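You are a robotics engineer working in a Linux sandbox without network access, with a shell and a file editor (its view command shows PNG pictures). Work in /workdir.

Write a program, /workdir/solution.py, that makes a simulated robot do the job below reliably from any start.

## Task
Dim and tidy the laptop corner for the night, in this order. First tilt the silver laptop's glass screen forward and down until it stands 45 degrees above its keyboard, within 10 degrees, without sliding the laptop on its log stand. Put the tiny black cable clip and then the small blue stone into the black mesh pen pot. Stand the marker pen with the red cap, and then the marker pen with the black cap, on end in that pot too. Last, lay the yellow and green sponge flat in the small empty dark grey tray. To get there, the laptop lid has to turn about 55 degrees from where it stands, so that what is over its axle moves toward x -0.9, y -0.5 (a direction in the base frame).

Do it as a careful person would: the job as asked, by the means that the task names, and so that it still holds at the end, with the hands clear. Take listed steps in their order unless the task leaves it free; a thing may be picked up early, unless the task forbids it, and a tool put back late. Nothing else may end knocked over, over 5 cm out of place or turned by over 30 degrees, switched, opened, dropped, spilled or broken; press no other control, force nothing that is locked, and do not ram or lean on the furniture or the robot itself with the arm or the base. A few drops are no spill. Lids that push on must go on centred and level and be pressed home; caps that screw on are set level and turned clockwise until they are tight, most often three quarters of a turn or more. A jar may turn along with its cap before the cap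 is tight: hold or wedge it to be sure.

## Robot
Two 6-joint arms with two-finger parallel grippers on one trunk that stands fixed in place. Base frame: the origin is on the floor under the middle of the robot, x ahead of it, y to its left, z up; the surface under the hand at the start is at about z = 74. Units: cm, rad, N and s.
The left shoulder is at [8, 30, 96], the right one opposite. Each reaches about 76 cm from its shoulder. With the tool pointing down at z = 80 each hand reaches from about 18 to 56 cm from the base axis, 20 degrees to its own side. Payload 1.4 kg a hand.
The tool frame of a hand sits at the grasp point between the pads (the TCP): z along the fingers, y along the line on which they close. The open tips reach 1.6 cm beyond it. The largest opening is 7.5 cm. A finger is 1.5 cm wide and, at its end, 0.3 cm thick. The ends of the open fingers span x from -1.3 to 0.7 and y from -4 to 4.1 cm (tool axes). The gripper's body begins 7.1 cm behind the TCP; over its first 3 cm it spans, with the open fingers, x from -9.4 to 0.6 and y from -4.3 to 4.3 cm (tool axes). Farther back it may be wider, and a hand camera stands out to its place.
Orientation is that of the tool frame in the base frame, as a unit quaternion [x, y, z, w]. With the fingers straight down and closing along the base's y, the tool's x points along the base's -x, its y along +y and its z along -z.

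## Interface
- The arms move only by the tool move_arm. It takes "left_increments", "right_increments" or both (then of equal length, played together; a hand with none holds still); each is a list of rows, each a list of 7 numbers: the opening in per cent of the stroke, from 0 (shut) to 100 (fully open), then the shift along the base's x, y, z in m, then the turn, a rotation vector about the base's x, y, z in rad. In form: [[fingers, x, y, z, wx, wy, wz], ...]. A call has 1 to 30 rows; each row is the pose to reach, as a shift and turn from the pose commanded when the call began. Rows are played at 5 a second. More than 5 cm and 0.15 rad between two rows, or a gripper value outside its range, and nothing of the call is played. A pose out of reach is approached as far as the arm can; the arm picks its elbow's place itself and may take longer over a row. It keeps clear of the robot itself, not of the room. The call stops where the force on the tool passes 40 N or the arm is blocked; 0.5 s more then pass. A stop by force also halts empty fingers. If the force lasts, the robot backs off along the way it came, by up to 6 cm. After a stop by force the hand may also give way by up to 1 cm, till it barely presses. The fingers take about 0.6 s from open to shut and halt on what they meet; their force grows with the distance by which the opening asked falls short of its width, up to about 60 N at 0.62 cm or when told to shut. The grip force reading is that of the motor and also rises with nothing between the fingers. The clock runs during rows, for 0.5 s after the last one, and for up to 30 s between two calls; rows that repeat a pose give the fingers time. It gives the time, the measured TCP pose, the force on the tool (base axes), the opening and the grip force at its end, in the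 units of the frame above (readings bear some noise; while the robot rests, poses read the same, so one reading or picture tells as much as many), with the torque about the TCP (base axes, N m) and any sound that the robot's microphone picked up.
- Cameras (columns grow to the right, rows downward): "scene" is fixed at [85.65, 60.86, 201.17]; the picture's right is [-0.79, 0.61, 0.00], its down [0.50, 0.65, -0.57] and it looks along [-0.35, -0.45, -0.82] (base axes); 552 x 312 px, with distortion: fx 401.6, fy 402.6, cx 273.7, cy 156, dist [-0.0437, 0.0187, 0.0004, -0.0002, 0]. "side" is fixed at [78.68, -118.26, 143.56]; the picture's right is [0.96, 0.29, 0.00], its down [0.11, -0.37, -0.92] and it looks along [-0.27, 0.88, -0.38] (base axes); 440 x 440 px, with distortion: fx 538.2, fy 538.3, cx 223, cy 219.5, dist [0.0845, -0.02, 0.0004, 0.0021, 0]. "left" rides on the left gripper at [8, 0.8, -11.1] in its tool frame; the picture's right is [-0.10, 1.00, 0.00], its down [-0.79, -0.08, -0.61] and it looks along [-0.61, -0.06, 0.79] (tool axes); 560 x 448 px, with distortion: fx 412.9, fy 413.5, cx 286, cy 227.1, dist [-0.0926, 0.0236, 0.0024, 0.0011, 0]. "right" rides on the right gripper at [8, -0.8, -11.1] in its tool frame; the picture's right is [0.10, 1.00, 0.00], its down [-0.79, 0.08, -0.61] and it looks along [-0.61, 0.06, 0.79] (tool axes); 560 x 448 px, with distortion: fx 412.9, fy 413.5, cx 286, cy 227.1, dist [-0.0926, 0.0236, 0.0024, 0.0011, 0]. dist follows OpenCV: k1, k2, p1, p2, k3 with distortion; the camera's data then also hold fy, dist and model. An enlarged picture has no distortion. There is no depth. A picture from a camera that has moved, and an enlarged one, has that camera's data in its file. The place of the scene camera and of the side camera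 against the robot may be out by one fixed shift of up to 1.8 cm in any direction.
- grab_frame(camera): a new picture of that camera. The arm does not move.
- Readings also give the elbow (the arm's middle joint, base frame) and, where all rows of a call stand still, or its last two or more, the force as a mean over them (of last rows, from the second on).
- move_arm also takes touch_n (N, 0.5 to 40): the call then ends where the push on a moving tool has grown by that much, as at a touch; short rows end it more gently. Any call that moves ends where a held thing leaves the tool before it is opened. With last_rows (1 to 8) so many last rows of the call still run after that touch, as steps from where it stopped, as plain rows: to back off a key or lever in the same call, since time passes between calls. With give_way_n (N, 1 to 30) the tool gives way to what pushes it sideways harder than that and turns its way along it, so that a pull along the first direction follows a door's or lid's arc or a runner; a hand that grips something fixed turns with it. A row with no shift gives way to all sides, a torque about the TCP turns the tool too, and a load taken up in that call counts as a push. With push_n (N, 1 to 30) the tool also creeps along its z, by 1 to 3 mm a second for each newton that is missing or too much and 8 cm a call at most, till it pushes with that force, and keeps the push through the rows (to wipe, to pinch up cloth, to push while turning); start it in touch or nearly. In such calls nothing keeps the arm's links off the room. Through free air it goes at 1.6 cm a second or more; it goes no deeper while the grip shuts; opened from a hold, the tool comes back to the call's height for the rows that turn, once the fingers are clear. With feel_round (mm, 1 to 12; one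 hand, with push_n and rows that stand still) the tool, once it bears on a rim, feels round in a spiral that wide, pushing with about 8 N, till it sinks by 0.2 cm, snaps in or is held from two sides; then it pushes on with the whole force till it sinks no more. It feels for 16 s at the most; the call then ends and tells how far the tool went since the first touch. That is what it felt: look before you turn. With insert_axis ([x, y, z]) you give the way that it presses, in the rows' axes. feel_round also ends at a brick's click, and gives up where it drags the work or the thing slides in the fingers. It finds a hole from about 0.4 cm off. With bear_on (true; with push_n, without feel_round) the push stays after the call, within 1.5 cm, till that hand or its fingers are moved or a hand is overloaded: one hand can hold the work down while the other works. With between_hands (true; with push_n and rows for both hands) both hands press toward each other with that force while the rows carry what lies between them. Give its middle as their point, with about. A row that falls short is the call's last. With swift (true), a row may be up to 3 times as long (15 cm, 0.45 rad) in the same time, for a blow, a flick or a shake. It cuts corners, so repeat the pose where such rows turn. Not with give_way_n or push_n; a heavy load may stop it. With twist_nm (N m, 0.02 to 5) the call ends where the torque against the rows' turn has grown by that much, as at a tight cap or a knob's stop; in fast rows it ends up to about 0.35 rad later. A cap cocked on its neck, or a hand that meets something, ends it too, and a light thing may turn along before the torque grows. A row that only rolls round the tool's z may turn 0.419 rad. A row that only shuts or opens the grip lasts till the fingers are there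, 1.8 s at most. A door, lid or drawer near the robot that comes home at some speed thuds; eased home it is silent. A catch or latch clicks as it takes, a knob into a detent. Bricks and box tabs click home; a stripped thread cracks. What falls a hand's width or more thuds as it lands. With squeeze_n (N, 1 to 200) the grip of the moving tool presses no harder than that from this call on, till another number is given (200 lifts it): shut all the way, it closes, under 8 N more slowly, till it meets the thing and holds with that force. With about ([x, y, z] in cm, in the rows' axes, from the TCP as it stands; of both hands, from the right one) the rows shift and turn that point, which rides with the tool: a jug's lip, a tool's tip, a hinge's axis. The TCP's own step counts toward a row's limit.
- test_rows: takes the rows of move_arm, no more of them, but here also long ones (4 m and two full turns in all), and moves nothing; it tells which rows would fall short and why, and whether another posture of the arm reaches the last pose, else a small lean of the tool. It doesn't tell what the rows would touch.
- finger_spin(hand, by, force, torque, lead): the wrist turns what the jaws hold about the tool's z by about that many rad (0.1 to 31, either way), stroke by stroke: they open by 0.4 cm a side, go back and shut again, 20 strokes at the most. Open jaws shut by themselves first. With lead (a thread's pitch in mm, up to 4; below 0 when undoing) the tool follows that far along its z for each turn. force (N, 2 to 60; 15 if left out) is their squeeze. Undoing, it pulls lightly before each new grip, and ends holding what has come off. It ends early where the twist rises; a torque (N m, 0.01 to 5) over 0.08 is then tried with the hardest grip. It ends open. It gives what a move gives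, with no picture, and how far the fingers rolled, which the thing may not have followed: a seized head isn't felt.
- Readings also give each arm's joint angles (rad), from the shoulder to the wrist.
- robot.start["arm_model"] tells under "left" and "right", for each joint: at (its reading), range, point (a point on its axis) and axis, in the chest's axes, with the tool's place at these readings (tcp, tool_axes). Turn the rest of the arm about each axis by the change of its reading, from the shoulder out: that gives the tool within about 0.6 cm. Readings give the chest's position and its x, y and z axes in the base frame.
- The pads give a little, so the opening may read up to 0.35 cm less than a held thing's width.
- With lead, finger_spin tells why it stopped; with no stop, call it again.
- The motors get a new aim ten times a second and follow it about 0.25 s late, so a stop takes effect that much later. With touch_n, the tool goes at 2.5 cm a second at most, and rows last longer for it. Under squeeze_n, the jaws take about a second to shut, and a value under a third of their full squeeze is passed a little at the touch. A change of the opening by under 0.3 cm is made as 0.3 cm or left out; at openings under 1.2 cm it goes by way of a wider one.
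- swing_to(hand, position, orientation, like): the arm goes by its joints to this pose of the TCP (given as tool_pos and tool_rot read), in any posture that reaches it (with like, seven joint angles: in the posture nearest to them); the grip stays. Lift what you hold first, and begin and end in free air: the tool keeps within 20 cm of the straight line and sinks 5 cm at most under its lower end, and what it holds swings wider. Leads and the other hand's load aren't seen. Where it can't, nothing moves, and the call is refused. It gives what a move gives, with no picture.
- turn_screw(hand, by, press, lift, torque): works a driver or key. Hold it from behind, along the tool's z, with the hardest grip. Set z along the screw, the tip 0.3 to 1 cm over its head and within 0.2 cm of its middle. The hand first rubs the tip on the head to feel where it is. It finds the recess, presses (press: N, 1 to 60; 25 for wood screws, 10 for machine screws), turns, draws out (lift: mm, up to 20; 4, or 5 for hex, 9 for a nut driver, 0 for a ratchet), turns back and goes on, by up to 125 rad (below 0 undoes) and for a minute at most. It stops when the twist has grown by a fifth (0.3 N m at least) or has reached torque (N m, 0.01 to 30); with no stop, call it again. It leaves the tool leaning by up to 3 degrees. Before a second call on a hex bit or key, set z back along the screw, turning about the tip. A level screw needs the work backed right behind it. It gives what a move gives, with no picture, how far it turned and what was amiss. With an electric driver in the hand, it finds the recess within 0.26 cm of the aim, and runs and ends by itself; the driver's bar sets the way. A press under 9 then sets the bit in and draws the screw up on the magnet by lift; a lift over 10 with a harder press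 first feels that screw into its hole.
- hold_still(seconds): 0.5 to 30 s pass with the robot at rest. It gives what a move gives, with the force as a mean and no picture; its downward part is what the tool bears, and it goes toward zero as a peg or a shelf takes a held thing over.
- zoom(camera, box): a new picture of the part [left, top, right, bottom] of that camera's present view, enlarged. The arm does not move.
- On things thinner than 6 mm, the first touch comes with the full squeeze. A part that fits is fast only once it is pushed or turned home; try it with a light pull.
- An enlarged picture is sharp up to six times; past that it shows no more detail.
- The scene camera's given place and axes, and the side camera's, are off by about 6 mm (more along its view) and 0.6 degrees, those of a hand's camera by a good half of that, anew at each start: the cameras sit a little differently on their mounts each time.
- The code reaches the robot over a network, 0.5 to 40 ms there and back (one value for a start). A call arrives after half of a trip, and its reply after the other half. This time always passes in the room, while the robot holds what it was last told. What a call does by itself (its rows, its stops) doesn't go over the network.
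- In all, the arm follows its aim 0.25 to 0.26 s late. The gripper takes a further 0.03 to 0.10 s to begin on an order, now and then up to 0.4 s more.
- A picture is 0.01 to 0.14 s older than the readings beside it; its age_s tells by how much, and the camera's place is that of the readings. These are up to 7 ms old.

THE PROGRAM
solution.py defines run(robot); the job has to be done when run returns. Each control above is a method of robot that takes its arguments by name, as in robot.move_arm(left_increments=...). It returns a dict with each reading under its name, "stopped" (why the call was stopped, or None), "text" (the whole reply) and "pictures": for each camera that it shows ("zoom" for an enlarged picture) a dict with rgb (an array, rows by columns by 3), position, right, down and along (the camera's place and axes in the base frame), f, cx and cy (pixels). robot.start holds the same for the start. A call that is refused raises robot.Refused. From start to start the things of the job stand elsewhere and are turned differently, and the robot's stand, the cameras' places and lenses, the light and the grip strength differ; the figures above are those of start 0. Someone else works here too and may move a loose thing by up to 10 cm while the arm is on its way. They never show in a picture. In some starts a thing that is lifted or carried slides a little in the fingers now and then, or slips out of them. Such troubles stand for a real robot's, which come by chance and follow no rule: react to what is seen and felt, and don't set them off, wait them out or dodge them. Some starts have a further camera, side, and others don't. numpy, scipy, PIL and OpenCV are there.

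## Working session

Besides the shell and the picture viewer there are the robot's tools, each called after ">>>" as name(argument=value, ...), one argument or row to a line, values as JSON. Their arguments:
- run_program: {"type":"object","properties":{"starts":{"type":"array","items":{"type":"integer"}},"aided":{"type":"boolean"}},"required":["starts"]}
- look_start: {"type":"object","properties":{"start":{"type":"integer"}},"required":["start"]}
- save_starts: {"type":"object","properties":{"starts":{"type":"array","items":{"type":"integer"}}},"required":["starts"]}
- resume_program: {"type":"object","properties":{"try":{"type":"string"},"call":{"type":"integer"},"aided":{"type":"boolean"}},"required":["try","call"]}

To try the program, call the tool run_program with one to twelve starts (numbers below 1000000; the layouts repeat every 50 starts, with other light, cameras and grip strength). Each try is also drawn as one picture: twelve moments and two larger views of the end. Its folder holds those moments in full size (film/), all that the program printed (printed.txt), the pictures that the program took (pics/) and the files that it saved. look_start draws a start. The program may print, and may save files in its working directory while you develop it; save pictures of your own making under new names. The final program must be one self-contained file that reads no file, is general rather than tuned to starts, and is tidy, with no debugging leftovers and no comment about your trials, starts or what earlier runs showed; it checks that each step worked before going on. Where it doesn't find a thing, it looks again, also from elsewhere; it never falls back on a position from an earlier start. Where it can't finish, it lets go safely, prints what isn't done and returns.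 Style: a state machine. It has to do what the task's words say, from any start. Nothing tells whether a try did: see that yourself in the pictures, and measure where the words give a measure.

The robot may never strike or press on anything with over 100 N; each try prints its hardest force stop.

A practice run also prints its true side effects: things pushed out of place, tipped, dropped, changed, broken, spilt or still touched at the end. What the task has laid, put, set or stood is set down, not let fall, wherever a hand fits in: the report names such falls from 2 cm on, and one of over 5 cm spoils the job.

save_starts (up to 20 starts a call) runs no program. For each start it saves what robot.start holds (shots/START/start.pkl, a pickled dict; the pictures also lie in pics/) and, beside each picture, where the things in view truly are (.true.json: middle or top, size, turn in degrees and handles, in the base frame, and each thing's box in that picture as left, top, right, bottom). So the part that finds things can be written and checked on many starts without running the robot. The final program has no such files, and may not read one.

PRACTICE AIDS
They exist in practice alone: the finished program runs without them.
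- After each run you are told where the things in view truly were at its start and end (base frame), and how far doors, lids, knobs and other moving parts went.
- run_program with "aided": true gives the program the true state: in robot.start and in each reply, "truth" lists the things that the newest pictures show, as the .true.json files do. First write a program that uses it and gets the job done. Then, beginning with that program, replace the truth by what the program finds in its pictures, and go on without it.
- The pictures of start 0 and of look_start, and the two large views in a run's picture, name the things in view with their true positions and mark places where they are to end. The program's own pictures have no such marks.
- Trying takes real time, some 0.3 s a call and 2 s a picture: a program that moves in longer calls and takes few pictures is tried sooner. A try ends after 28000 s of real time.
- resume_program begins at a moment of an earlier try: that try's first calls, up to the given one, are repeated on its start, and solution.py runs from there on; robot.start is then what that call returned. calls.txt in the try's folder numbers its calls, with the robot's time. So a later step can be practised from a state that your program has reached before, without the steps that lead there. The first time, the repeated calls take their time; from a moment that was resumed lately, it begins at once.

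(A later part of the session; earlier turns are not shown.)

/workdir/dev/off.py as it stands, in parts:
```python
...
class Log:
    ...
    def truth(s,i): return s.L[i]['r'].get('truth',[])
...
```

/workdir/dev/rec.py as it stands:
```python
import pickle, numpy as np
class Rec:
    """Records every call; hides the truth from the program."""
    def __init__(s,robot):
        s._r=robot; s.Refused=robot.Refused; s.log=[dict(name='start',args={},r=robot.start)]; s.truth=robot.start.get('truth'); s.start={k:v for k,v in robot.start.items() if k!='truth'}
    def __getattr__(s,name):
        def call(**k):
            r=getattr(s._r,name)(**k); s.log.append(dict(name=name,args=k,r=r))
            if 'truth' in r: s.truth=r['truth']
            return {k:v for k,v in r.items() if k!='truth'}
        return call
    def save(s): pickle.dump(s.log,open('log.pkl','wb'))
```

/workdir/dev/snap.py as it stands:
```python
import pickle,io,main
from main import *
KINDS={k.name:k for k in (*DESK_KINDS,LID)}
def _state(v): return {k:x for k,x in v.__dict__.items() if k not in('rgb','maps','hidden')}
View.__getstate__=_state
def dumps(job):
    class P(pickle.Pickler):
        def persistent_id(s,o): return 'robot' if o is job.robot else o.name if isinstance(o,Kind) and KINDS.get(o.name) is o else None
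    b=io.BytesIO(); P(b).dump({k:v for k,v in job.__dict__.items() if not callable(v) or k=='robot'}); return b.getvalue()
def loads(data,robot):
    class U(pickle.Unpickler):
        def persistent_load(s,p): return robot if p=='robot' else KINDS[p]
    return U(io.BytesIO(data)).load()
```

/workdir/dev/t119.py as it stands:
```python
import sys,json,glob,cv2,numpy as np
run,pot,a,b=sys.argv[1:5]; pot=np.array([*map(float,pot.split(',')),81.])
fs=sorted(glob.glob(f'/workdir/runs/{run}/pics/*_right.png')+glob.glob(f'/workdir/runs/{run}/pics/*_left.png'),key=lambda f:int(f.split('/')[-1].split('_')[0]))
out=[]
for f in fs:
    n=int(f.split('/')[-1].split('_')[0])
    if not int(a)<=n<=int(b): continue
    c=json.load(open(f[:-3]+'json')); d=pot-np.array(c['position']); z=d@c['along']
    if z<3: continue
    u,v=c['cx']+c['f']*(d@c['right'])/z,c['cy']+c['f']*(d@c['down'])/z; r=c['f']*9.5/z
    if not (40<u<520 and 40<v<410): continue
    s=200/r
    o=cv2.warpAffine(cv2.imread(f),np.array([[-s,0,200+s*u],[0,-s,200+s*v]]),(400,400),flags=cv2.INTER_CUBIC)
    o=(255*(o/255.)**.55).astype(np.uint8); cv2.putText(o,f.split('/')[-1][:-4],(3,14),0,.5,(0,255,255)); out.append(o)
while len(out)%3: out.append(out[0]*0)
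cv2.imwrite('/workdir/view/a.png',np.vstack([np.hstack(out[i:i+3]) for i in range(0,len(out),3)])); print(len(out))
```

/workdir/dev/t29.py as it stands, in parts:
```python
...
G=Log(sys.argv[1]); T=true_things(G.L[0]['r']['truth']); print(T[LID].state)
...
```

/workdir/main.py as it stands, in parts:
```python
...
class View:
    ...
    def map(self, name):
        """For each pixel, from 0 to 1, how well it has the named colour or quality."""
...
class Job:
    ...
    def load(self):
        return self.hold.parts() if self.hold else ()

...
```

```bash
cd /workdir && sed -n 1,56p src/p5_plans.py; sed -n 296,348p src/p5_plans.py; sed -n 70,110p dev/off.py; sed -n '/def slide/,/def grip/p' src/p2_arm.py
```

```text
# ------------------------------------------------------------------------------------ plans

CLUTTER_HEIGHT = 6.5                 # taken for whatever stands on the desk and is not known
AMPLE = 2.5                          # more clearance than this is no better
ARMS_APART = 2.5                     # the robot halts an arm this near to the other
HOVER = 6.0
MARKER_PLAY = 1.6                    # by so much the fingers must be able to open where they let go of a marker
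HOOK = (FINGER_EDGE, 0, -2.3)        # the point of the fingers that draws the lid


@dataclass
class Hold:
    """A thing in the hand: its pose in tool axes and, for a marker, which end is its foot."""
    kind: Kind
    pose: np.ndarray
    foot: int = 0
    width: float = 0.0

    def __post_init__(self):
        """The fingers centre what they grip, and square it up if it is long."""
        inside = (0, 0, self.kind.size[2] / 2)
        middle, side = apply(self.pose, inside), self.pose[:3, 1]
        if self.kind in (*MARKERS, SPONGE):
            self.pose = turn(*np.cross(side, (0, np.sign(side[1]), 0))) @ self.pose
        self.pose = placed(self.pose, middle * [1, 0, 1], inside)

    def parts(self):
        return [apply(self.pose, part.points) for part in self.kind.parts]

    def ends(self):
        """A marker's foot and head in tool axes."""
        return apply(self.pose, [(end * MARKER_END, 0, MARKER_AXIS) for end in (self.foot, -self.foot)])

    def spheres(self):
        length, width, height = self.kind.size
        radius = min(width, height) / 2
        xs = np.linspace(radius - length / 2, length / 2 - radius, int(length / radius) - 1)
        points = list(product(xs, {radius - width / 2, width / 2 - radius}, (height / 2,)))
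        return np.c_[apply(self.pose, points), np.full(len(points), radius)]


def find_held(view, tool, hold):
    """The hold of a marker as the other hand's camera shows it, or None. It may have turned between the fingers."""
    grip = np.array([apply(invert(hold.pose), (0, 0, 0))[0], 0, MARKER_AXIS])
    kind = replace(hold.kind, parts=tuple(replace(part, points=part.points - grip) for part in hold.kind.parts))
    camera, view.camera = view.camera, invert(tool @ hold.pose @ shift(*grip)) @ view.camera
    leeway = np.array([0.7, 0.5, 0.7, 0.04, 0.1])
    fits = [refine(Thing(kind, (x, 0, 0, 0, pitch), "tone"), [view], (12, 7, 4), leeway)
            for x in (0, -0.9, 0.9) for pitch in np.arange(-7, 8) * 0.09]
    quality, best = max(((edge_match(marker, [view]) - np.abs(marker.state) @ (0.03, 0.03, 0.03, 0, 0.1), marker)
                         for marker in fits), key=lambda fit: fit[0])
    view.camera = camera
    print("held", round(quality, 2), best.state)  # dev
    return replace(hold, pose=hold.pose @ shift(*grip) @ best.pose @ shift(*-grip)) if quality > 0.4 else None


def floor_room(scene, spots):
    """How much room a marker's foot has at these spots of the pot's floor."""
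    taken = [(*spot, 1.75 if kind is STONE else 1.3) for kind, spot in scene.lying.items()]
    taken += [(*points[0, :2], MARKER_RADIUS - 0.1) for points in scene.standing.values()]
    taken = np.array(taken + [(*spot, 1.2) for spot in scene.blocked] + [(99, 99, 0)])
    return (np.linalg.norm(spots[:, None, :2] - taken[:, :2], axis=2) - taken[:, 2]).min(axis=1) - MARKER_RADIUS


def landings(scene, bearing):
    """Spots by the pot's wall at which a marker's foot may come down, with their scores. The first
    marker leaves a good spot to the second, if it can a nearer one."""
    spots = ring(2.8, 24, POT_FLOOR)
    free = floor_room(scene, spots)
    scores = 4 * np.tanh(1.2 * free + 0.25)
    if not scene.standing:
        left = np.minimum(free, np.linalg.norm(spots[:, None] - spots, axis=2) - 2.4)
        second = (2.5 * np.tanh(1.2 * left + 0.25) - 0.15 * spots @ toward(bearing)).max(axis=1)
        scores += second - second.max()
    return zip(spots, scores)


def beside_marker(scene, way):
    """What a marker's way scores by keeping clear of one that stands in the pot. A nudge does little harm."""
    swept = np.array([foot + np.linspace(0, 1.4, 12)[:, None] * lean for foot, lean in way]).reshape(-1, 1, 3)
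    gaps = [np.linalg.norm(swept - other, axis=-1).min() - 2 * MARKER_RADIUS for other in scene.standing.values()]
    return min(gaps + [1.0]) + 2 * min(gaps + [0.0])


def ways_in(scene, spot):
    """The ways, with their scores, on which a marker's foot goes from over the rim to a spot of the floor."""
    heights = (5.4, 4.2, 2.4, 0.6, -1.3) if scene.standing else (3.0, 1.8, 0.6, -1.3)
    for entry, share in product(np.r_[ring(2.1, 12, POT_HEIGHT), ring(1.1, 6, POT_HEIGHT)], (0.5, 0.8)):
        gate, lean = entry * [share, share, 1], entry - spot
        places = [gate + height * UP for height in heights] + [(entry + spot) / 2 + 1.2 * UP]
        way = [(place, lean) for place in places + [spot + height * UP for height in (3.2, 1.3, 0)]]
        past = min([np.linalg.norm((gate - other[-1])[:2]) - 2.9 for other in scene.standing.values()] + [0])
        if np.linalg.norm(lean[:2]) < 3.6:
            cost = 2 * np.linalg.norm(gate[:2]) * (share - 0.5) + 0.4 * np.linalg.norm((entry - 0.4 * spot)[:2])
            yield beside_marker(scene, way[3:]) + 3 * past - cost, way


def ways_up(scene, spot, bearing):
    """The ways, with their scores, on which a marker's foot slides inward from a spot and its head goes toward
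    the rim, where it comes to rest. The first marker sweeps the middle of the floor clear on its way. One that
    does not lean straight outward may roll along the rim."""
    for inward, turned in product((0.42, 0.65, 0.8), (0, 0.6, -0.6, 1.2, -1.2, 2.0, -2.0, np.pi)):
        foot, rest = spot * [inward, inward, 1], apply(turn(z=turned), spot * [0.82, 0.82, 0]) + POT_HEIGHT * UP
        swept, lean = foot if scene.standing else spot * [0.12, 0.12, 1], rest - foot
        way = [(swept + 0.4 * UP, lean), (foot + 0.4 * UP, lean), (foot, lean)]
        crowded = -min(floor_room(scene, foot[None])[0] + 0.3, 0) if scene.standing else -0.3 * rest @ toward(bearing)
        yield beside_marker(scene, way) - 0.8 * np.linalg.norm(lean[:2]) - 4 * inward - 1.5 * abs(turned) - crowded, way


    def hold(s,i):
        h=s.L[i]['ctx']['hold']; return h and Hold(KINDS[h[0]],*h[1:])
    def things(s,i): return {KINDS[k]:Thing(KINDS[k],v) for k,v in s.L[i]['ctx']['things'].items()}
    def truth(s,i): return s.L[i]['r'].get('truth',[])
    def view(s,i,load=True):
        c=s.L[i]['ctx']; a=Arm(s.rb,c['side']); a.mount,a.mount_leeway=c['mount'],c['leeway']; a.calibrate(c['errors'])
        a.read([o for o in s.L[:i] if 'right_width' in o['r']][-1]['r']); h=s.hold(i)
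        return View(a,s.L[i]['r']['pictures'][c['side']],h.parts() if h and load and c['side']=='right' else ())
def raw(v,label='',gain=1.3,gamma=1):
    im=np.clip(255*(v.rgb[:,:,::-1]/255)**gamma*gain,0,255).astype(np.uint8); cv2.putText(im,label,(5,440),0,.8,(0,255,255)); return im
    def slide(self, pose, within=None, pace=2.5, **options):
        """Moves the tool straight to a pose and, if asked, corrects it till it is within so many cm."""
        for _ in range(4 if within else 1):
            path = self.straight(self.tool(), pose)
            if path is None:
                raise Setback("a pose is out of reach")
            self.follow(path, pace, **options)
            if within and np.linalg.norm(self.tool()[:3, 3] - pose[:3, 3]) < within:
                return

    def lower(self, pose, within=0.3, pace=1.2):
        """Slides gently to a pose and tells by how much it fell short. Where something is in the way,
        it takes back the strain that the soft joints have built up."""
        strain, short = np.zeros(6), 1.7
        for _ in range(4):
            try:
                self.slide(pose, pace=pace, touch_n=TOUCH)
                strain += difference(self.tool(), pose)
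            except Obstructed:
                strain[:] = 0
            before, short = short, np.linalg.norm(self.tool()[:3, 3] - pose[:3, 3])
            if short < within or short > max(0.6, before - 0.2):
                break
        if short > max(within, 0.6):
            self.slide(moved(self.tool(), -0.7 * strain))
        return short

    def descend(self, poses, within=0.2):
        """Lowers through these poses, each of which corrects the error at the one before, and tells by how
        much it fell short of the last."""
        if all(self.lower(pose, within=0.9, pace=1.6) < 0.9 for pose in poses[:-1]):
            return self.lower(poses[-1], within)
        return max(1.0, np.linalg.norm(self.tool()[:3, 3] - poses[-1][:3, 3]))

    def grip(self, opening, **options):
```

```bash
cd /workdir/dev && cat > t120.py <<'E'
from off import *
import glob,os
for run in sys.argv[1:]:
    run=os.path.basename(run)
    try: G=Log(run)
    except Exception: continue
    last={}
    for i in range(len(G.L)):
        T=[t for t in G.truth(i) if 'centre' in t]; P=[t for t in T if t['name']=='pen pot']
        if not P: continue
        p=np.array(P[0]['centre'])*[1,1,0]+[0,0,74]
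        M=[t for t in T if t['name']=='marker pen']
        if len(M)<2: continue
        for k,t in enumerate(M):
            c=np.array(t['centre'])-p
            if np.hypot(*c[:2])<4 and 6<c[2]<10.5: last[k]=(c,t,i)
    for k,(c,t,i) in last.items():
        print(run,k,i,'c',c,'tilt',t['tilt'],{a:b for a,b in t.items() if a not in('name','centre','size','tilt','box','cameras')} if run==os.path.basename(sys.argv[1]) else '')
E
python3 t120.py ../runs/067_start403 | head
```

```text
067_start403 0 190 c [-1.   2.2  7.1] tilt 89 {'yaw': -74.0, 'foot_top_z': [74.3, 87.9]}
067_start403 1 190 c [0.5 0.1 6.6] tilt 95 {'yaw': 44.0, 'foot_top_z': [74.2, 87.0]}
```

```bash
cd /workdir/dev && cat > t120.py <<'E'
from off import *
import glob,os
from multiprocessing import Pool
def one(run):
    run=os.path.basename(run); out=[]
    try: G=Log(run)
    except Exception: return out
    last={}; foot={}; hist={0:[],1:[]}
    for i in range(len(G.L)):
        if 'ctx' in G.L[i] and G.L[i]['ctx']['hold'] and 'marker' in G.L[i]['ctx']['hold'][0]:
            h=G.L[i]['ctx']['hold']; foot[0 if 'red' in h[0] else 1]=h[2]
        T=[t for t in G.truth(i) if 'centre' in t]; P=[t for t in T if t['name']=='pen pot']
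        if not P: continue
        p=np.array(P[0]['centre'])*[1,1,0]+[0,0,74]
        M=[t for t in T if t['name']=='marker pen']
        if len(M)<2: continue
        for k,t in enumerate(M):
            c=np.array(t['centre'])-p
            if np.hypot(*c[:2])<4 and 6<c[2]<10.5 and 'foot_top_z' in t: last[k]=(c,t,i)
    for k,(c,t,i) in last.items():
        out.append((run,k,foot.get(k),round(float(np.hypot(*c[:2])),1),round(float(c[2]),1),t['foot_top_z']))
    return out
with Pool(4) as P: R=[r for o in P.map(one,sys.argv[1:]) for r in o]
pickle.dump(R,open('/tmp/feet.pkl','wb'))
print(len(R),'cap up',sum(r[2]==-1 for r in R),'cap down',sum(r[2]==1 for r in R))
for r in R:
    if r[5][0]>74.5: print(r)
E
nproc; time python3 t120.py ../runs/04[4-9]_* ../runs/05[0-9]_* ../runs/06[0147]_*
```

```text
2
146 cap up 80 cap down 62
('056_start304', 1, 1, 2.4, 8.9, [76.0, 89.8])
('057_start304', 1, 1, 1.9, 8.2, [75.7, 88.6])
real	0m9.674s
user	0m2.302s
sys	0m12.834s
```

```bash
cd /workdir/dev && python3 - <<'E'
import pickle,collections
R=pickle.load(open('/tmp/feet.pkl','rb'))
print(sorted(collections.Counter(r[4] for r in R).items()))
print(sorted(collections.Counter(r[5][0] for r in R).items()))
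print(sorted(collections.Counter(r[0][:3] for r in R).items()))
for r in R:
    if r[4]>=7.3: print(r)
E
ls ../runs/*/log.pkl | wc -l; cat wrap.py | head -90
```

```text
[(6.5, 5), (6.6, 3), (6.9, 2), (7.0, 2), (7.1, 92), (7.2, 40), (8.2, 1), (8.9, 1)]
[(74.0, 1), (74.1, 3), (74.2, 9), (74.3, 50), (74.4, 81), (75.7, 1), (76.0, 1)]
[('044', 12), ('045', 12), ('048', 12), ('049', 12), ('050', 9), ('052', 2), ('053', 2), ('054', 8), ('055', 12), ('056', 12), ('057', 2), ('058', 2), ('059', 2), ('060', 11), ('061', 12), ('064', 12), ('067', 12)]
('056_start304', 1, 1, 2.4, 8.9, [76.0, 89.8])
('057_start304', 1, 1, 1.9, 8.2, [75.7, 88.6])
165
import sys,time,traceback,pickle,os,json,zlib; sys.path[:0]=['/workdir','/workdir/dev']
import numpy as np, main
from main import *
from rec import Rec
import snap
np.set_printoptions(precision=2,suppress=True,linewidth=170)
RESUME=None
STOP=None
EXP=None
def run(robot):
    import resource; print({k:v for k,v in os.environ.items() if 'THREAD' in k},cv2.getNumThreads()); cv2.setNumThreads(1); R=Rec(robot); t0=time.process_time(); first=None
    if RESUME:
        first,data=pickle.load(open(f'/workdir/runs/{RESUME[0]}/snaps.pkl','rb'))[RESUME[1]][0]
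        job=Job.__new__(Job); R.log[0]['origin']=RESUME
        job.__dict__.update(Job(Rec(type('R',(),dict(Refused=robot.Refused,start=pickle.load(open(f'/workdir/runs/{RESUME[0]}/start.pkl','rb')))))).__dict__)
        job.__dict__.update(snap.loads(zlib.decompress(data),R)); job.survey=lambda:State[(RESUME[2] or first).upper()]
        for v in job.scene.views: v.maps={}
        if 'right_width' in robot.start: job.right.read(robot.start); job.left.read(robot.start)
        R.log[0]['r']={**{k:v for k,v in pickle.load(open(f'/workdir/runs/{RESUME[0]}/start.pkl','rb')).items() if k=='pictures'},**R.log[0]['r']}
        pickle.dump(pickle.load(open(f'/workdir/runs/{RESUME[0]}/start.pkl','rb')),open('start.pkl','wb'))
    else: job=Job(R); pickle.dump(robot.start,open('start.pkl','wb'))
    snaps={}; base=RESUME[1] if RESUME else 0
    def traced(name):
        f=getattr(job,name)
        def g():
            if name==STOP or STOP=='sponge' and job.todo[:1]==[SPONGE]: job.todo=[]; return State.DONE
            print(f'[{base+len(R.log)-1} t{job.right.time:.0f}] {name}',end=' ' if QUIET else '\n')
            snaps.setdefault(base+len(R.log)-1,[]).append((name,zlib.compress(snap.dumps(job),1)))
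            R.log[-1].setdefault('states',[]).append(name); return f()
        setattr(job,name,g)
    QUIET=True
    for s in State:
        if s is not State.DONE: traced(s.name.lower())
    look=job.look
    def look2(arm):
        v=look(arm); h=job.hold
        R.log[-1]['ctx']=dict(side=arm.side,errors=arm.errors.copy(),mount=arm.mount,leeway=arm.mount_leeway,hold=h and (h.kind.name,h.pose,h.foot,h.width),tool=job.right.tool(),rwidth=job.right.width,watching=bool(job.watching),things={k.name:t.state.copy() for k,t in job.scene.things.items()})
        return v
    job.look=look2
    if EXP: exec(open("/workdir/dev/"+EXP).read(),dict(globals(),job=job))
    out=sys.stdout; sys.stdout=open('trace.txt','w')
    try: job.run()
    except Exception: print(traceback.format_exc())
    finally: sys.stdout.close(); sys.stdout=out; print(''.join(l[l.find('Setback'):] if 'Setback' in l else l for l in open('trace.txt') if 'Setback' in l or 'Not done' in l or 'Error' in l),end=''); print('cpu',round(time.process_time()-t0),'calls',len(R.log),'MB',resource.getrusage(0).ru_maxrss>>10); R.save(); pickle.dump(snaps,open('snaps.pkl','wb'))
```

```bash
cd /workdir/dev && python3 t119.py 068_start518 57.4,-7.8 135 215; grep -n "" ../runs/068_start518/calls.txt | sed -n '128,150p' | cut -c1-220
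```

```text
12
128:128 314.0 s move_arm
129:129 315.5 s move_arm
130:130 317.1 s move_arm
131:131 319.6 s move_arm
132:132 325.7 s move_arm
133:133 333.0 s move_arm
134:134 333.0 s grab_frame
135:135 335.6 s move_arm
136:136 335.7 s grab_frame
137:137 347.0 s move_arm
138:138 347.0 s grab_frame
139:139 349.5 s move_arm
140:140 349.5 s grab_frame
141:141 351.9 s move_arm
142:142 353.8 s move_arm
143:143 356.0 s move_arm
144:144 358.1 s move_arm
145:145 360.6 s move_arm
146:146 365.2 s move_arm
147:147 365.2 s grab_frame
148:148 368.2 s move_arm
149:149 368.3 s grab_frame
150:150 374.4 s move_arm
```

View /workdir/view/a.png

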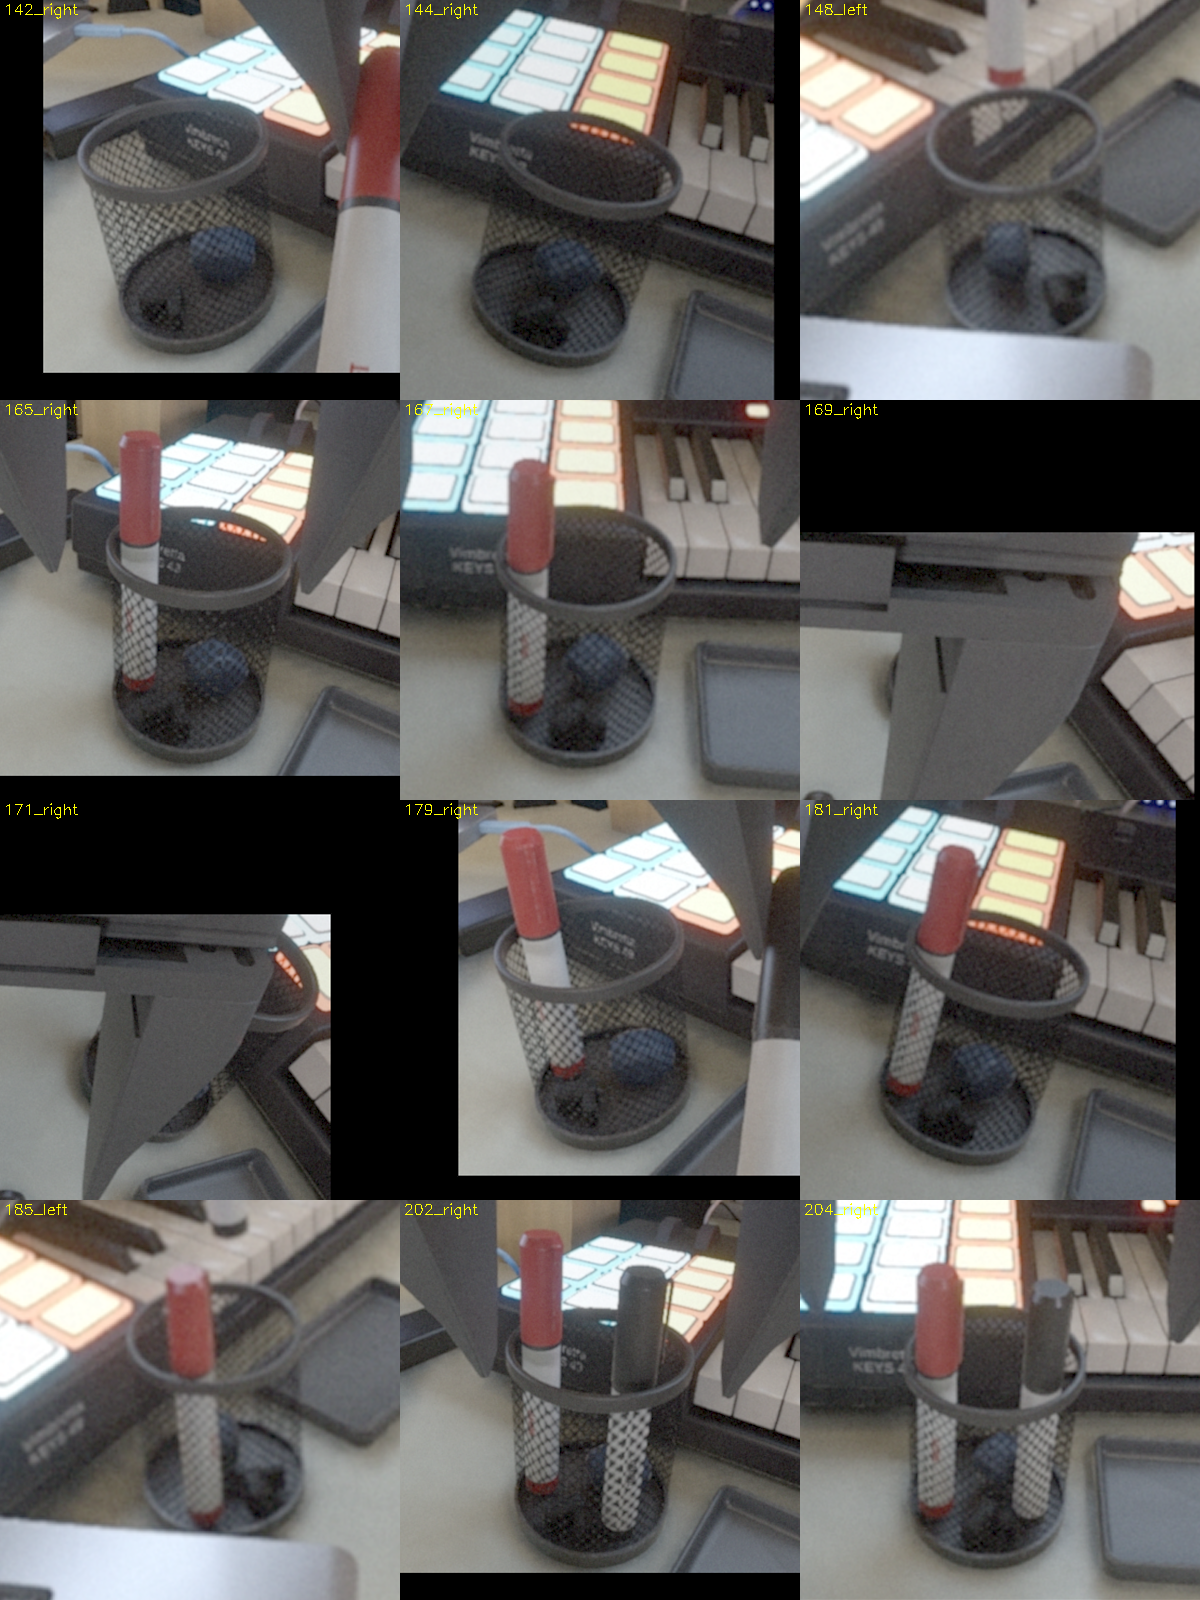

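```bash
cd /workdir && sed -n '108,137p' runs/068_start518/calls.txt | tr '\n' ';'; echo; echo; sed -n '112,142p' runs/069_start530/calls.txt | tr '\n' ';'; echo; ls runs/068_start518/pics | grep -v json | sed -n '40,62p' | tr '\n' ' '; echo; cat runs/068_start518/pics/148_left.json; sed -n '/def follow/,/def straight/p' src/p2_arm.py; sed -n '/def grip/,$p' src/p2_arm.py
```

```text
108 265.7 s move_arm;109 267.7 s move_arm;110 269.7 s move_arm;111 272.4 s move_arm;112 275.0 s move_arm;113 278.8 s move_arm;114 278.8 s grab_frame;115 281.8 s move_arm;116 281.8 s grab_frame;117 287.5 s move_arm;118 294.9 s move_arm;119 294.9 s grab_frame;120 298.3 s move_arm;121 300.0 s move_arm;122 301.9 s move_arm;123 304.3 s move_arm;124 306.5 s move_arm;125 308.5 s move_arm;126 310.3 s move_arm;127 312.5 s move_arm;128 314.0 s move_arm;129 315.5 s move_arm;130 317.1 s move_arm;131 319.6 s move_arm;132 325.7 s move_arm;133 333.0 s move_arm;134 333.0 s grab_frame;135 335.6 s move_arm;136 335.7 s grab_frame;137 347.0 s move_arm;

112 271.9 s move_arm;113 273.9 s move_arm;114 276.3 s move_arm;115 278.5 s move_arm;116 280.5 s move_arm;117 282.3 s move_arm;118 284.0 s move_arm;119 285.9 s move_arm;120 287.5 s move_arm;121 289.0 s move_arm;122 290.5 s move_arm;123 292.1 s move_arm;124 293.7 s move_arm;125 295.2 s move_arm;126 296.7 s move_arm;127 299.3 s move_arm;128 305.9 s move_arm;129 312.4 s move_arm;130 312.4 s grab_frame;131 317.2 s move_arm;132 317.2 s grab_frame;133 326.6 s move_arm;134 326.6 s grab_frame;135 328.9 s move_arm;136 328.9 s grab_frame;137 331.4 s move_arm;138 333.4 s move_arm;139 335.5 s move_arm;140 337.0 s move_arm;141 339.8 s move_arm;142 342.3 s move_arm;
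142_right.png 144_right.png 148_left.png 165_right.png 167_right.png 169_right.png 171_right.png 179_right.png 181_right.png 185_left.png 202_right.png 204_right.png 206_right.png 208_right.png 216_right.png 225_right.png 229_right.png 231_right.png 
{"position": [32.59, 21.34, 110.92], "right": [0.7841, 0.6202, 0.0218], "down": [0.223, -0.3143, 0.9228], "along": [0.5792, -0.7187, -0.3847], "f": 412.9, "cx": 286.0, "cy": 227.1, "fy": 413.5, "dist": [-0.0926, 0.0236, 0.0024, 0.0011, 0], "model": "radial", "age_s": 0.022}    def follow(self, path, pace=3.0, **options):
        """Moves along a joint path, each joint led by as much as it lags. It eases into the end and waits
        there till the arm has come to rest."""
        while path:
            steps = self.subdivide(self.joints, path, pace)
            steps, path = [self.joints] + steps[:26], steps[26:]
            lags = [self.lag]
            for step in np.diff(steps, axis=0):
                lags.append(np.clip(lags[-1] + 6 * step, -JOINT_LAG, JOINT_LAG))
            aims = np.array(steps) + [lags[1], *lags[1:]] - self.lag
            self.lag = lags[-1]
            eased = (*aims[:-1], 0.3 * aims[-2] + 0.7 * aims[-1], *[aims[-1]] * 3)
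            self.play([self.nominal(aim) for aim in eased], **options)
            if min(joints[2] for joints in steps) < STRETCHED + 0.05:
                self.read(self.robot.hold_still(seconds=1.5))

    def slide(self, pose, within=None, pace=2.5, **options):
        """Moves the tool straight to a pose and, if asked, corrects it till it is within so many cm."""
        for _ in range(4 if within else 1):
            path = self.straight(self.tool(), pose)
            if path is None:
                raise Setback("a pose is out of reach")
            self.follow(path, pace, **options)
            if within and np.linalg.norm(self.tool()[:3, 3] - pose[:3, 3]) < within:
                return

    def lower(self, pose, within=0.3, pace=1.2):
        """Slides gently to a pose and tells by how much it fell short. Where something is in the way,
        it takes back the strain that the soft joints have built up."""
        strain, short = np.zeros(6), 1.7
        for _ in range(4):
            try:
                self.slide(pose, pace=pace, touch_n=TOUCH)
                strain += difference(self.tool(), pose)
            except Obstructed:
                strain[:] = 0
            before, short = short, np.linalg.norm(self.tool()[:3, 3] - pose[:3, 3])
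            if short < within or short > max(0.6, before - 0.2):
                break
        if short > max(within, 0.6):
            self.slide(moved(self.tool(), -0.7 * strain))
        return short

    def descend(self, poses, within=0.2):
        """Lowers through these poses, each of which corrects the error at the one before, and tells by how
        much it fell short of the last."""
        if all(self.lower(pose, within=0.9, pace=1.6) < 0.9 for pose in poses[:-1]):
            return self.lower(poses[-1], within)
        return max(1.0, np.linalg.norm(self.tool()[:3, 3] - poses[-1][:3, 3]))

    def grip(self, opening, **options):
        self.opening = float(np.clip(opening, 0, STROKE))
        self.play([self.nominal(self.joints)] * 4, **options)


    def grip(self, opening, **options):
        self.opening = float(np.clip(opening, 0, STROKE))
        self.play([self.nominal(self.joints)] * 4, **options)
```

```bash
cd /workdir && cat > dev/probe1.py <<'E'
import numpy as np
def run(robot):
    def show(label):
        for cam in ('left',):
            r=robot.grab_frame(camera=cam)
            for t in r.get('truth',[]):
                if t['name'] in('marker pen','pen pot','cable clip','blue stone') and 'centre' in t: print(label,cam,t['name'],t['centre'],t.get('tilt'),t.get('yaw'),t.get('foot_top_z'))
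    s=robot.start; print({k:s.get(k) for k in('time','right_tool_pos','right_tool_rot','right_width','right_ft_force')})
    show('held')
    r=robot.move_arm(right_increments=[[0,0,0,-.004,0,0,0]]*4); print(r['right_tool_pos']); show('down .4')
    r=robot.move_arm(right_increments=[[0,0,0,-.004,0,0,0]]*4); print(r['right_tool_pos']); show('down .8')
    r=robot.move_arm(right_increments=[[70,0,0,0,0,0,0]]*5); print(r['right_tool_pos']); show('open')
E
cp dev/probe1.py solution.py
```

```text
(no output)
```

>>> resume_program(
  try="069_start530",
  call=125,
  aided=true,
)

```text
start 530: the program ran to its end; ended at 300 s after 7 calls; force stops 0; side effects: pen pot is still touched; marker is still touched; picture: runs/070_start530/film.png
truly, at the start (base frame, cm): laptop lid middle [64.0, 22.9, 95.8], turned to 100.1 degrees (shut 0.0, open 125.0); cable clip middle [39.9, -25.8, 75.1], turned 143.0 degrees; pen pot middle [59.4, -13.8, 78.9], turned 12.0 degrees; blue stone middle [44.5, -8.1, 75.2], turned -97.0 degrees; marker pen middle [43.0, -35.2, 74.9], turned 7.0 degrees; pen pot top [59.4, -13.8, 74.4], turned 12.0 degrees; marker pen middle [51.0, -15.0, 74.9], turned -90.0 degrees; sponge middle [35.5, -14.6, 75.6]; parts tray top [60.3, -34.4, 74.3], turned 78.0 degrees; laptop control key middle [44.7, 27.0, 84.2], slid to -0.0 (shut 0.0, open 0.2); laptop function key middle [45.8, 25.1, 84.2], slid to -0.0 (shut 0.0, open 0.2); laptop shift key middle [47.1, 27.1, 84.2], slid to -0.0 (shut 0.0, open 0.2); laptop caps key middle [48.5, 29.2, 84.2], slid to -0.0 (shut 0.0, open 0.2); laptop alt key middle [46.9, 23.2, 84.2], slid to -0.0 (shut 0.0, open 0.2); laptop a key middle [49.6, 27.3, 84.2], slid to -0.0 (shut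 0.0, open 0.2); laptop tab key middle [50.3, 30.2, 84.2], slid to -0.0 (shut 0.0, open 0.2)
truly, at the end (base frame, cm): laptop lid middle [55.3, 17.9, 92.6], turned to 44.5 degrees (shut 0.0, open 125.0); cable clip middle [62.6, -13.8, 75.5], turned -76.0 degrees; pen pot middle [60.2, -13.3, 78.9], turned 10.0 degrees; blue stone middle [58.5, -14.5, 75.6], turned -26.0 degrees; marker pen middle [60.8, -11.4, 82.1], turned 116.0 degrees; pen pot top [60.2, -13.3, 74.4], turned 10.0 degrees; marker pen middle [51.0, -15.0, 74.9], turned -90.0 degrees; sponge middle [35.5, -14.6, 75.6]; parts tray top [60.3, -34.4, 74.3], turned 78.0 degrees; midi keyboard pad three middle [71.7, -12.3, 81.1], slid to -0.0 (shut 0.0, open 0.2); midi keyboard pad two middle [71.7, -7.5, 81.1], slid to -0.0 (shut 0.0, open 0.2); midi keyboard low d key middle [72.6, -19.3, 79.4], turned to -0.0 degrees (shut 0.0, open 3.0); midi keyboard pad one middle [71.7, -2.7, 81.1], slid to -0.0 (shut 0.0, open 0.2); midi keyboard low c key middle [73.8, -16.8, 79.4], turned to -0.0 degrees (shut 0.0, open 3.0); midi keyboard pad six middle [75.5, -12.3, 81.3], slid to -0.0 (shut 0.0, open 0.2); midi keyboard pad five middle [75.5, -7.5, 81.3], slid to -0.0 (shut 0.0, open 0.2)
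truly, parts that move: laptop lid turns from 0 (shut) to 125 (open) degrees: 100.1 at the start, 44.5 to 100.1 on the way, 44.5 at the end; laptop control key slides from 0 (shut) to 2 (open) mm: -0 at the start, -0 to -0 on the way, -0 at the end; laptop function key slides from 0 (shut) to 2 (open) mm: -0 at the start, -0 to -0 on the way, -0 at the end; laptop shift key slides from 0 (shut) to 2 (open) mm: -0 at the start, -0 to -0 on the way, -0 at the end; laptop caps key slides from 0 (shut) to 2 (open) mm: -0 at the start, -0 to -0 on the way, -0 at the end; laptop alt key slides from 0 (shut) to 2 (open) mm: -0 at the start, -0 to -0 on the way, -0 at the end; laptop a key slides from 0 (shut) to 2 (open) mm: -0 at the start, -0 to -0 on the way, -0 at the end; laptop tab key slides from 0 (shut) to 2 (open) mm: -0 at the start, -0 to -0 on the way, -0 at the end
{'time': 295.2, 'right_tool_pos': [59.73, -11.79, 89.07], 'right_tool_rot': [-0.149, 0.73, 0.046, 0.666], 'right_width': 1.96, 'right_ft_force': [-2.9, -1.0, 5.6]}
held left cable clip [62.3, -13.7, 75.6] 4 -76.0 [74.4, 76.8]
held left pen pot [60.1, -13.3, 78.9] 0 10.0 [74.0, 83.8]
held left blue stone [58.3, -14.5, 75.6] 0 -26.0 [74.4, 76.8]
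held left marker pen [61.3, -12.2, 82.3] 87 79.0 [75.4, 89.1]
held left marker pen [51.0, -15.0, 74.9] 0 -90.0 [74.0, 75.8]
[59.76, -11.77, 89.04]
down .4 left cable clip [62.3, -13.7, 75.6] 5 -76.0 [74.4, 76.8]
down .4 left pen pot [60.1, -13.3, 78.9] 0 10.0 [74.0, 83.8]
down .4 left blue stone [58.4, -14.5, 75.6] 0 -26.0 [74.4, 76.8]
down .4 left marker pen [61.4, -12.2, 82.3] 88 80.0 [75.4, 89.1]
down .4 left marker pen [51.0, -15.0, 74.9] 0 -90.0 [74.0, 75.8]
[59.83, -11.72, 89.02]
down .8 left cable clip [62.5, -13.7, 75.6] 4 -76.0 [74.4, 76.8]
down .8 left pen pot [60.2, -13.3, 78.9] 0 10.0 [74.0, 83.8]
down .8 left blue stone [58.5, -14.5, 75.6] 0 -26.0 [74.4, 76.8]
down .8 left marker pen [61.5, -12.1, 82.3] 88 85.0 [75.4, 89.1]
down .8 left marker pen [51.0, -15.0, 74.9] 0 -90.0 [74.0, 75.8]
[59.41, -11.86, 86.8]
open left cable clip [62.6, -13.8, 75.5] 0 -76.0 [74.4, 76.7]
open left pen pot [60.2, -13.3, 78.9] 0 10.0 [74.0, 83.8]
open left blue stone [58.5, -14.5, 75.6] 0 -26.0 [74.4, 76.8]
open left marker pen [60.8, -11.4, 82.1] 92 116.0 [75.3, 88.9]
open left marker pen [51.0, -15.0, 74.9] 0 -90.0 [74.0, 75.8]
```

>>> resume_program(
  try="068_start518",
  call=129,
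  aided=true,
)

```text
start 518: the program ran to its end; ended at 320 s after 7 calls; force stops 0; side effects: none; picture: runs/071_start518/film.png
truly, at the start (base frame, cm): laptop lid middle [59.0, 27.9, 95.8], turned to 100.1 degrees (shut 0.0, open 125.0); cable clip middle [43.0, -28.1, 75.1], turned -4.0 degrees; pen pot middle [57.0, -7.0, 78.9], turned -90.0 degrees; blue stone middle [30.4, -3.4, 75.2], turned 129.0 degrees; marker pen middle [32.0, -28.9, 74.9], turned -13.0 degrees; pen pot top [57.0, -7.0, 74.4], turned -90.0 degrees; marker pen middle [43.6, -17.5, 74.9], turned 61.0 degrees; sponge middle [32.5, -15.9, 75.6]; parts tray top [56.5, -19.9, 74.3], turned -94.0 degrees; laptop function key middle [40.8, 30.1, 84.2], slid to -0.0 (shut 0.0, open 0.2); laptop control key middle [39.7, 32.0, 84.2], slid to -0.0 (shut 0.0, open 0.2); laptop shift key middle [42.1, 32.1, 84.2], slid to -0.0 (shut 0.0, open 0.2); laptop alt key middle [41.9, 28.2, 84.2], slid to -0.0 (shut 0.0, open 0.2); laptop z key middle [43.8, 29.3, 84.2], slid to -0.0 (shut 0.0, open 0.2); laptop a key middle [44.6, 32.3, 84.2], slid to -0.0 (shut 0.0, open 0.2); laptop caps key middle [43.5, 34.2, 84.2], slid to -0.0 (shut 0.0, open 0.2)
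truly, at the end (base frame, cm): laptop lid middle [50.4, 23.0, 92.7], turned to 44.9 degrees (shut 0.0, open 125.0); cable clip middle [55.0, -7.4, 75.2], turned -39.0 degrees; pen pot middle [57.6, -7.3, 78.9], turned -92.0 degrees; blue stone middle [58.7, -8.2, 75.8], turned -43.0 degrees; marker pen middle [56.7, -4.8, 81.7], turned 1.0 degrees; pen pot top [57.6, -7.3, 74.4], turned -92.0 degrees; marker pen middle [43.6, -17.5, 74.9], turned 61.0 degrees; sponge middle [32.5, -15.9, 75.6]; parts tray top [56.5, -19.9, 74.3], turned -94.0 degrees; midi keyboard pad two middle [66.7, -2.5, 81.1], slid to -0.0 (shut 0.0, open 0.2); midi keyboard pad three middle [66.7, -7.3, 81.1], slid to -0.0 (shut 0.0, open 0.2); midi keyboard pad one middle [66.7, 2.3, 81.1], slid to -0.0 (shut 0.0, open 0.2); laptop right key middle [52.9, 9.2, 84.2], slid to -0.0 (shut 0.0, open 0.2); laptop up key middle [54.7, 10.3, 84.2], slid to -0.0 (shut 0.0, open 0.2); midi keyboard pad five middle [70.5, -2.5, 81.3], slid to -0.0 (shut 0.0, open 0.2); midi keyboard pad six middle [70.5, -7.3, 81.3], slid to -0.0 (shut 0.0, open 0.2)
truly, parts that move: laptop lid turns from 0 (shut) to 125 (open) degrees: 100.1 at the start, 44.9 to 100.1 on the way, 44.9 at the end; laptop function key slides from 0 (shut) to 2 (open) mm: -0 at the start, -0 to -0 on the way, -0 at the end; laptop control key slides from 0 (shut) to 2 (open) mm: -0 at the start, -0 to -0 on the way, -0 at the end; laptop shift key slides from 0 (shut) to 2 (open) mm: -0 at the start, -0 to -0 on the way, -0 at the end; laptop alt key slides from 0 (shut) to 2 (open) mm: -0 at the start, -0 to -0 on the way, -0 at the end; laptop z key slides from 0 (shut) to 2 (open) mm: -0 at the start, -0 to -0 on the way, -0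 at the end; laptop a key slides from 0 (shut) to 2 (open) mm: -0 at the start, -0 to -0 on the way, -0 at the end; laptop caps key slides from 0 (shut) to 2 (open) mm: -0 at the start, -0 to -0 on the way, -0 at the end
{'time': 315.5, 'right_tool_pos': [55.44, -4.38, 86.76], 'right_tool_rot': [-0.06, 0.688, 0.006, 0.724], 'right_width': 1.89, 'right_ft_force': [2.4, 1.2, 1.0]}
held left cable clip [55.0, -7.4, 75.2] 90 -39.0 [74.4, 76.0]
held left pen pot [57.5, -7.3, 78.9] 0 -91.0 [74.0, 83.8]
held left blue stone [58.7, -8.2, 75.8] 90 -43.0 [74.0, 77.5]
held left marker pen [56.8, -5.1, 81.9] 95 118.0 [75.0, 88.7]
held left marker pen [43.6, -17.5, 74.9] 0 61.0 [74.0, 75.8]
[55.43, -4.4, 86.72]
down .4 left cable clip [55.0, -7.4, 75.2] 90 -39.0 [74.4, 76.0]
down .4 left pen pot [57.6, -7.3, 78.9] 0 -91.0 [74.0, 83.8]
down .4 left blue stone [58.7, -8.2, 75.8] 90 -43.0 [74.0, 77.5]
down .4 left marker pen [56.8, -5.1, 81.9] 95 121.0 [75.0, 88.7]
down .4 left marker pen [43.6, -17.5, 74.9] 0 61.0 [74.0, 75.8]
[55.41, -4.37, 86.71]
down .8 left cable clip [55.0, -7.4, 75.2] 90 -39.0 [74.4, 76.0]
down .8 left pen pot [57.6, -7.3, 78.9] 0 -92.0 [74.0, 83.8]
down .8 left blue stone [58.7, -8.2, 75.8] 90 -43.0 [74.0, 77.5]
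down .8 left marker pen [56.8, -5.1, 81.9] 95 126.0 [75.0, 88.7]
down .8 left marker pen [43.6, -17.5, 74.9] 0 61.0 [74.0, 75.8]
[55.46, -4.44, 86.79]
open left cable clip [55.0, -7.4, 75.2] 90 -39.0 [74.4, 76.0]
open left pen pot [57.6, -7.3, 78.9] 0 -92.0 [74.0, 83.8]
open left blue stone [58.7, -8.2, 75.8] 90 -43.0 [74.0, 77.5]
open left marker pen [56.7, -4.8, 81.7] 89 1.0 [74.9, 88.5]
open left marker pen [43.6, -17.5, 74.9] 0 61.0 [74.0, 75.8]
```

```bash
cd /workdir && cp dev/solution_final2.py solution.py; cat runs/04[4-9]_*/trace.txt runs/05*/trace.txt runs/06*/trace.txt 2>/dev/null | grep -o "short -\?[0-9.]*" | awk '{printf "%.1f\n",$2}' | sort -n | uniq -c | tr '\n' ';'; echo; grep -h "ends" runs/06[0147]*/trace.txt | sed 's/.*ends//' | tr -d '[]' | awk '{printf "%.1f\n",$3}' | sort -n | uniq -c | tr '\n' ';'; echo; grep -n "POT_FLOOR =\|POT_FLOOR,\|^POT_" src/*.py | head -3
```

```text
      1 -0.3;      4 -0.2;     22 -0.1;     13 -0.0;     14 0.0;     42 0.1;     25 0.2;      9 0.3;      2 0.4;      2 0.5;      3 0.6;      2 0.7;      1 0.8;      1 1.1;      3 1.2;      1 1.3;      1 1.5;      1 1.6;      2 1.7;      2 1.8;      1 1.9;      1 2.2;      1 2.3;      2 2.4;      1 2.5;      3 2.6;      1 3.0;
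      1 0.1;      3 0.2;      7 0.3;      8 0.4;     10 0.5;      7 0.6;      6 0.7;      4 0.8;      1 1.1;
src/p3_vision.py:27:POT_RADIUS, POT_WALL, POT_FLOOR, POT_RIM, POT_HEIGHT = 4.05, 0.22, 0.4, 9.15, 9.8
```

```bash
cd /workdir/dev && cat > t121.py <<'E'
from off import *
import os
from multiprocessing import Pool
def one(run):
    run=os.path.basename(run); out=[]
    try: G=Log(run)
    except Exception: return out
    L=G.L; foot={}; kind=None; st=''
    def true(i,k):
        T=[t for t in G.truth(i) if 'centre' in t]; P=[t for t in T if t['name']=='pen pot']; M=[t for t in T if t['name']=='marker pen']
        if not P or not M: return None
        p=np.array(P[0]['centre'])*[1,1,0]
        M=[t for t in M if np.hypot(*(np.array(t['centre'])-p)[:2])<4.5 and t['centre'][2]>79]
        if len(M)!=k+1: return None
        t=M[k]; return (np.hypot(*(np.array(t['centre'])-p)[:2]),t['centre'][2]-81.1,t['foot_top_z'][0]-74.4,p)
    for i in range(1,len(L)):
        if 'ctx' in L[i] and L[i]['ctx']['hold'] and 'marker' in L[i]['ctx']['hold'][0]:
            h=L[i]['ctx']['hold']; kind=0 if 'red' in h[0] else 1; foot[kind]=h[2]
        if st=='stand' and L[i]['name']=='move_arm' and kind is not None and 'right_width' in L[i-1]['r'] and L[i-1]['r']['right_width']<2.4<L[i]['r']['right_width']:
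            rows=[true(j,kind) for j in range(i-5,i+2)]
            if all(r is not None for r in rows): out.append((run,i,kind,foot[kind],np.array([r[:3] for r in rows]),np.array([r[3] for r in rows])))
        st=(L[i].get('states') or [st])[-1]
    return out
with Pool(2) as P: R=[r for o in P.map(one,sys.argv[1:]) for r in o]
pickle.dump(R,open('/tmp/rel.pkl','wb'))
for k in (0,1):
    A=np.array([r[4] for r in R if r[2]==k]); print('marker',k,len(A))
    for j,n in zip(range(7),('-5','-4','-3','-2','last held','opened','retreated')):
        print(f'{n:10s} r',np.percentile(A[:,j,0],[5,50,95,100]),'dz',np.percentile(A[:,j,1],[0,5,25,50,75,95,100]))
print('hist of dz last held',np.unique(np.round([r[4][4,1] for r in R],1),return_counts=True))
for r in R:
    if r[4][4,1]>=.45 : print(r[:4],r[4][2:,0],r[4][2:,1])
E
python3 t121.py ../runs/04[4-9]_* ../runs/05[0-9]_* ../runs/06[0147]_*
```

```text
marker 0 70
-5         r [1.09 1.49 2.13 2.59] dz [ 0.    0.1   0.35  1.2   1.5   1.91 10.2 ]
-4         r [1.02 1.48 2.17 2.59] dz [0.  0.1 0.1 0.1 0.3 0.6 9.3]
-3         r [0.74 1.43 2.23 2.59] dz [ 0.1   0.1   0.1   0.4   0.7   1.16 10.1 ]
-2         r [1.3  1.84 2.48 2.68] dz [0.1 0.1 0.3 0.6 0.7 1.2 9.7]
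last held  r [1.4  1.97 2.5  2.69] dz [0.1 0.1 0.1 0.2 0.3 0.8 9.2]
opened     r [0.83 2.2  2.47 2.64] dz [-0.6  0.   0.1  0.1  0.1  0.1  0.6]
retreated  r [0.83 2.2  2.47 2.64] dz [-0.6  0.   0.   0.1  0.1  0.1  0.6]
marker 1 72
-5         r [1.17 1.98 2.37 2.5 ] dz [0.   0.1  2.88 3.2  3.4  3.75 3.8 ]
-4         r [1.13 2.01 2.34 2.44] dz [-0.1   0.1   1.1   1.3   1.5   1.95  2.6 ]
-3         r [1.02 2.01 2.44 2.66] dz [0.   0.   0.1  0.1  0.3  0.65 2.2 ]
-2         r [1.28 2.2  2.54 2.64] dz [0.  0.1 0.1 0.3 0.5 0.9 3.2]
last held  r [1.25 2.16 2.49 2.55] dz [0.   0.1  0.1  0.2  0.4  0.69 2.7 ]
opened     r [1.42 2.1  2.46 2.6 ] dz [-0.5  -0.04  0.    0.    0.1   0.1   1.8 ]
retreated  r [1.42 2.11 2.46 2.61] dz [-0.5  -0.04  0.    0.    0.    0.1   1.8 ]
hist of dz last held (array([0. , 0.1, 0.2, 0.3, 0.4, 0.5, 0.6, 0.7, 0.8, 0.9, 2.5, 2.6, 2.7, 5.9, 9.2]), array([ 1, 60, 24, 18, 19,  7,  2,  1,  4,  1,  1,  1,  1,  1,  1]))
('044_start68', 107, 0, -1) [1.93 2.53 2.69 1.51 1.51] [10.1  9.7  9.2  0.   0. ]
('044_start68', 152, 1, -1) [2.12 2.24 2.19 1.92 1.92] [0.4 0.7 0.6 0.  0. ]
('045_start158', 110, 0, -1) [0.81 1.44 1.58 1.92 1.92] [0.1 0.4 0.5 0.  0. ]
('045_start163', 146, 1, 1) [2.66 2.47 2.5  2.18 2.18] [0.3 0.7 0.6 0.  0. ]
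('048_start88', 110, 0, -1) [1.79 2.48 2.5  2.64 2.64] [0.5 1.2 0.7 0.6 0.6]
('050_start209', 158, 1, -1) [1.93 2.34 2.19 2.2  2.2 ] [0.1 0.3 0.5 0.  0. ]
('050_start214', 140, 0, 1) [1.8  2.19 2.64 0.7  0.7 ] [ 6.4  6.   5.9 -0.6 -0.6]
('052_start206', 74, 1, -1) [2.19 2.48 2.33 1.98 1.98] [0.7 0.8 0.5 0.  0. ]
('054_start229', 172, 0, -1) [1.14 1.68 1.82 2.12 2.12] [0.6 0.6 0.5 0.1 0.1]
('054_start231', 202, 0, 1) [0.58 1.04 1.4  0.76 0.76] [1.  1.4 0.8 0.  0. ]
('054_start234', 197, 1, -1) [1.53 2.47 2.42 2.37 2.37] [0.4 0.8 0.8 0.1 0.1]
('055_start275', 146, 1, -1) [2.14 1.97 1.71 1.97 1.97] [ 0.4  0.3  0.5 -0.1 -0.1]
('056_start304', 205, 1, 1) [1.03 1.21 1.17 2.39 2.44] [2.2 2.5 2.6 1.8 1.8]
('057_start304', 28, 1, 1) [2.2  1.98 2.08 1.89 1.89] [2.  3.2 2.7 1.1 1.1]
('058_start304', 43, 1, 1) [1.   1.   0.76 1.71 1.71] [ 2.   2.5  2.5 -0.1 -0.1]
('060_start354', 187, 1, 1) [2.47 2.47 2.28 1.84 1.84] [0.4 0.7 0.5 0.  0. ]
('061_start313', 112, 0, -1) [1.7  2.26 2.26 2.41 2.41] [0.6 1.  0.9 0.1 0.1]
('061_start333', 161, 1, 1) [2.27 2.12 2.05 2.05 2.05] [0.1 0.5 0.5 0.  0. ]
('067_start411', 118, 0, 1) [1.71 2.4  2.44 2.47 2.47] [0.6 0.7 0.8 0.1 0.1]
('067_start417', 118, 0, 1) [1.96 2.02 2.   2.2  2.2 ] [1.6 1.1 0.8 0.1 0.1]
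```

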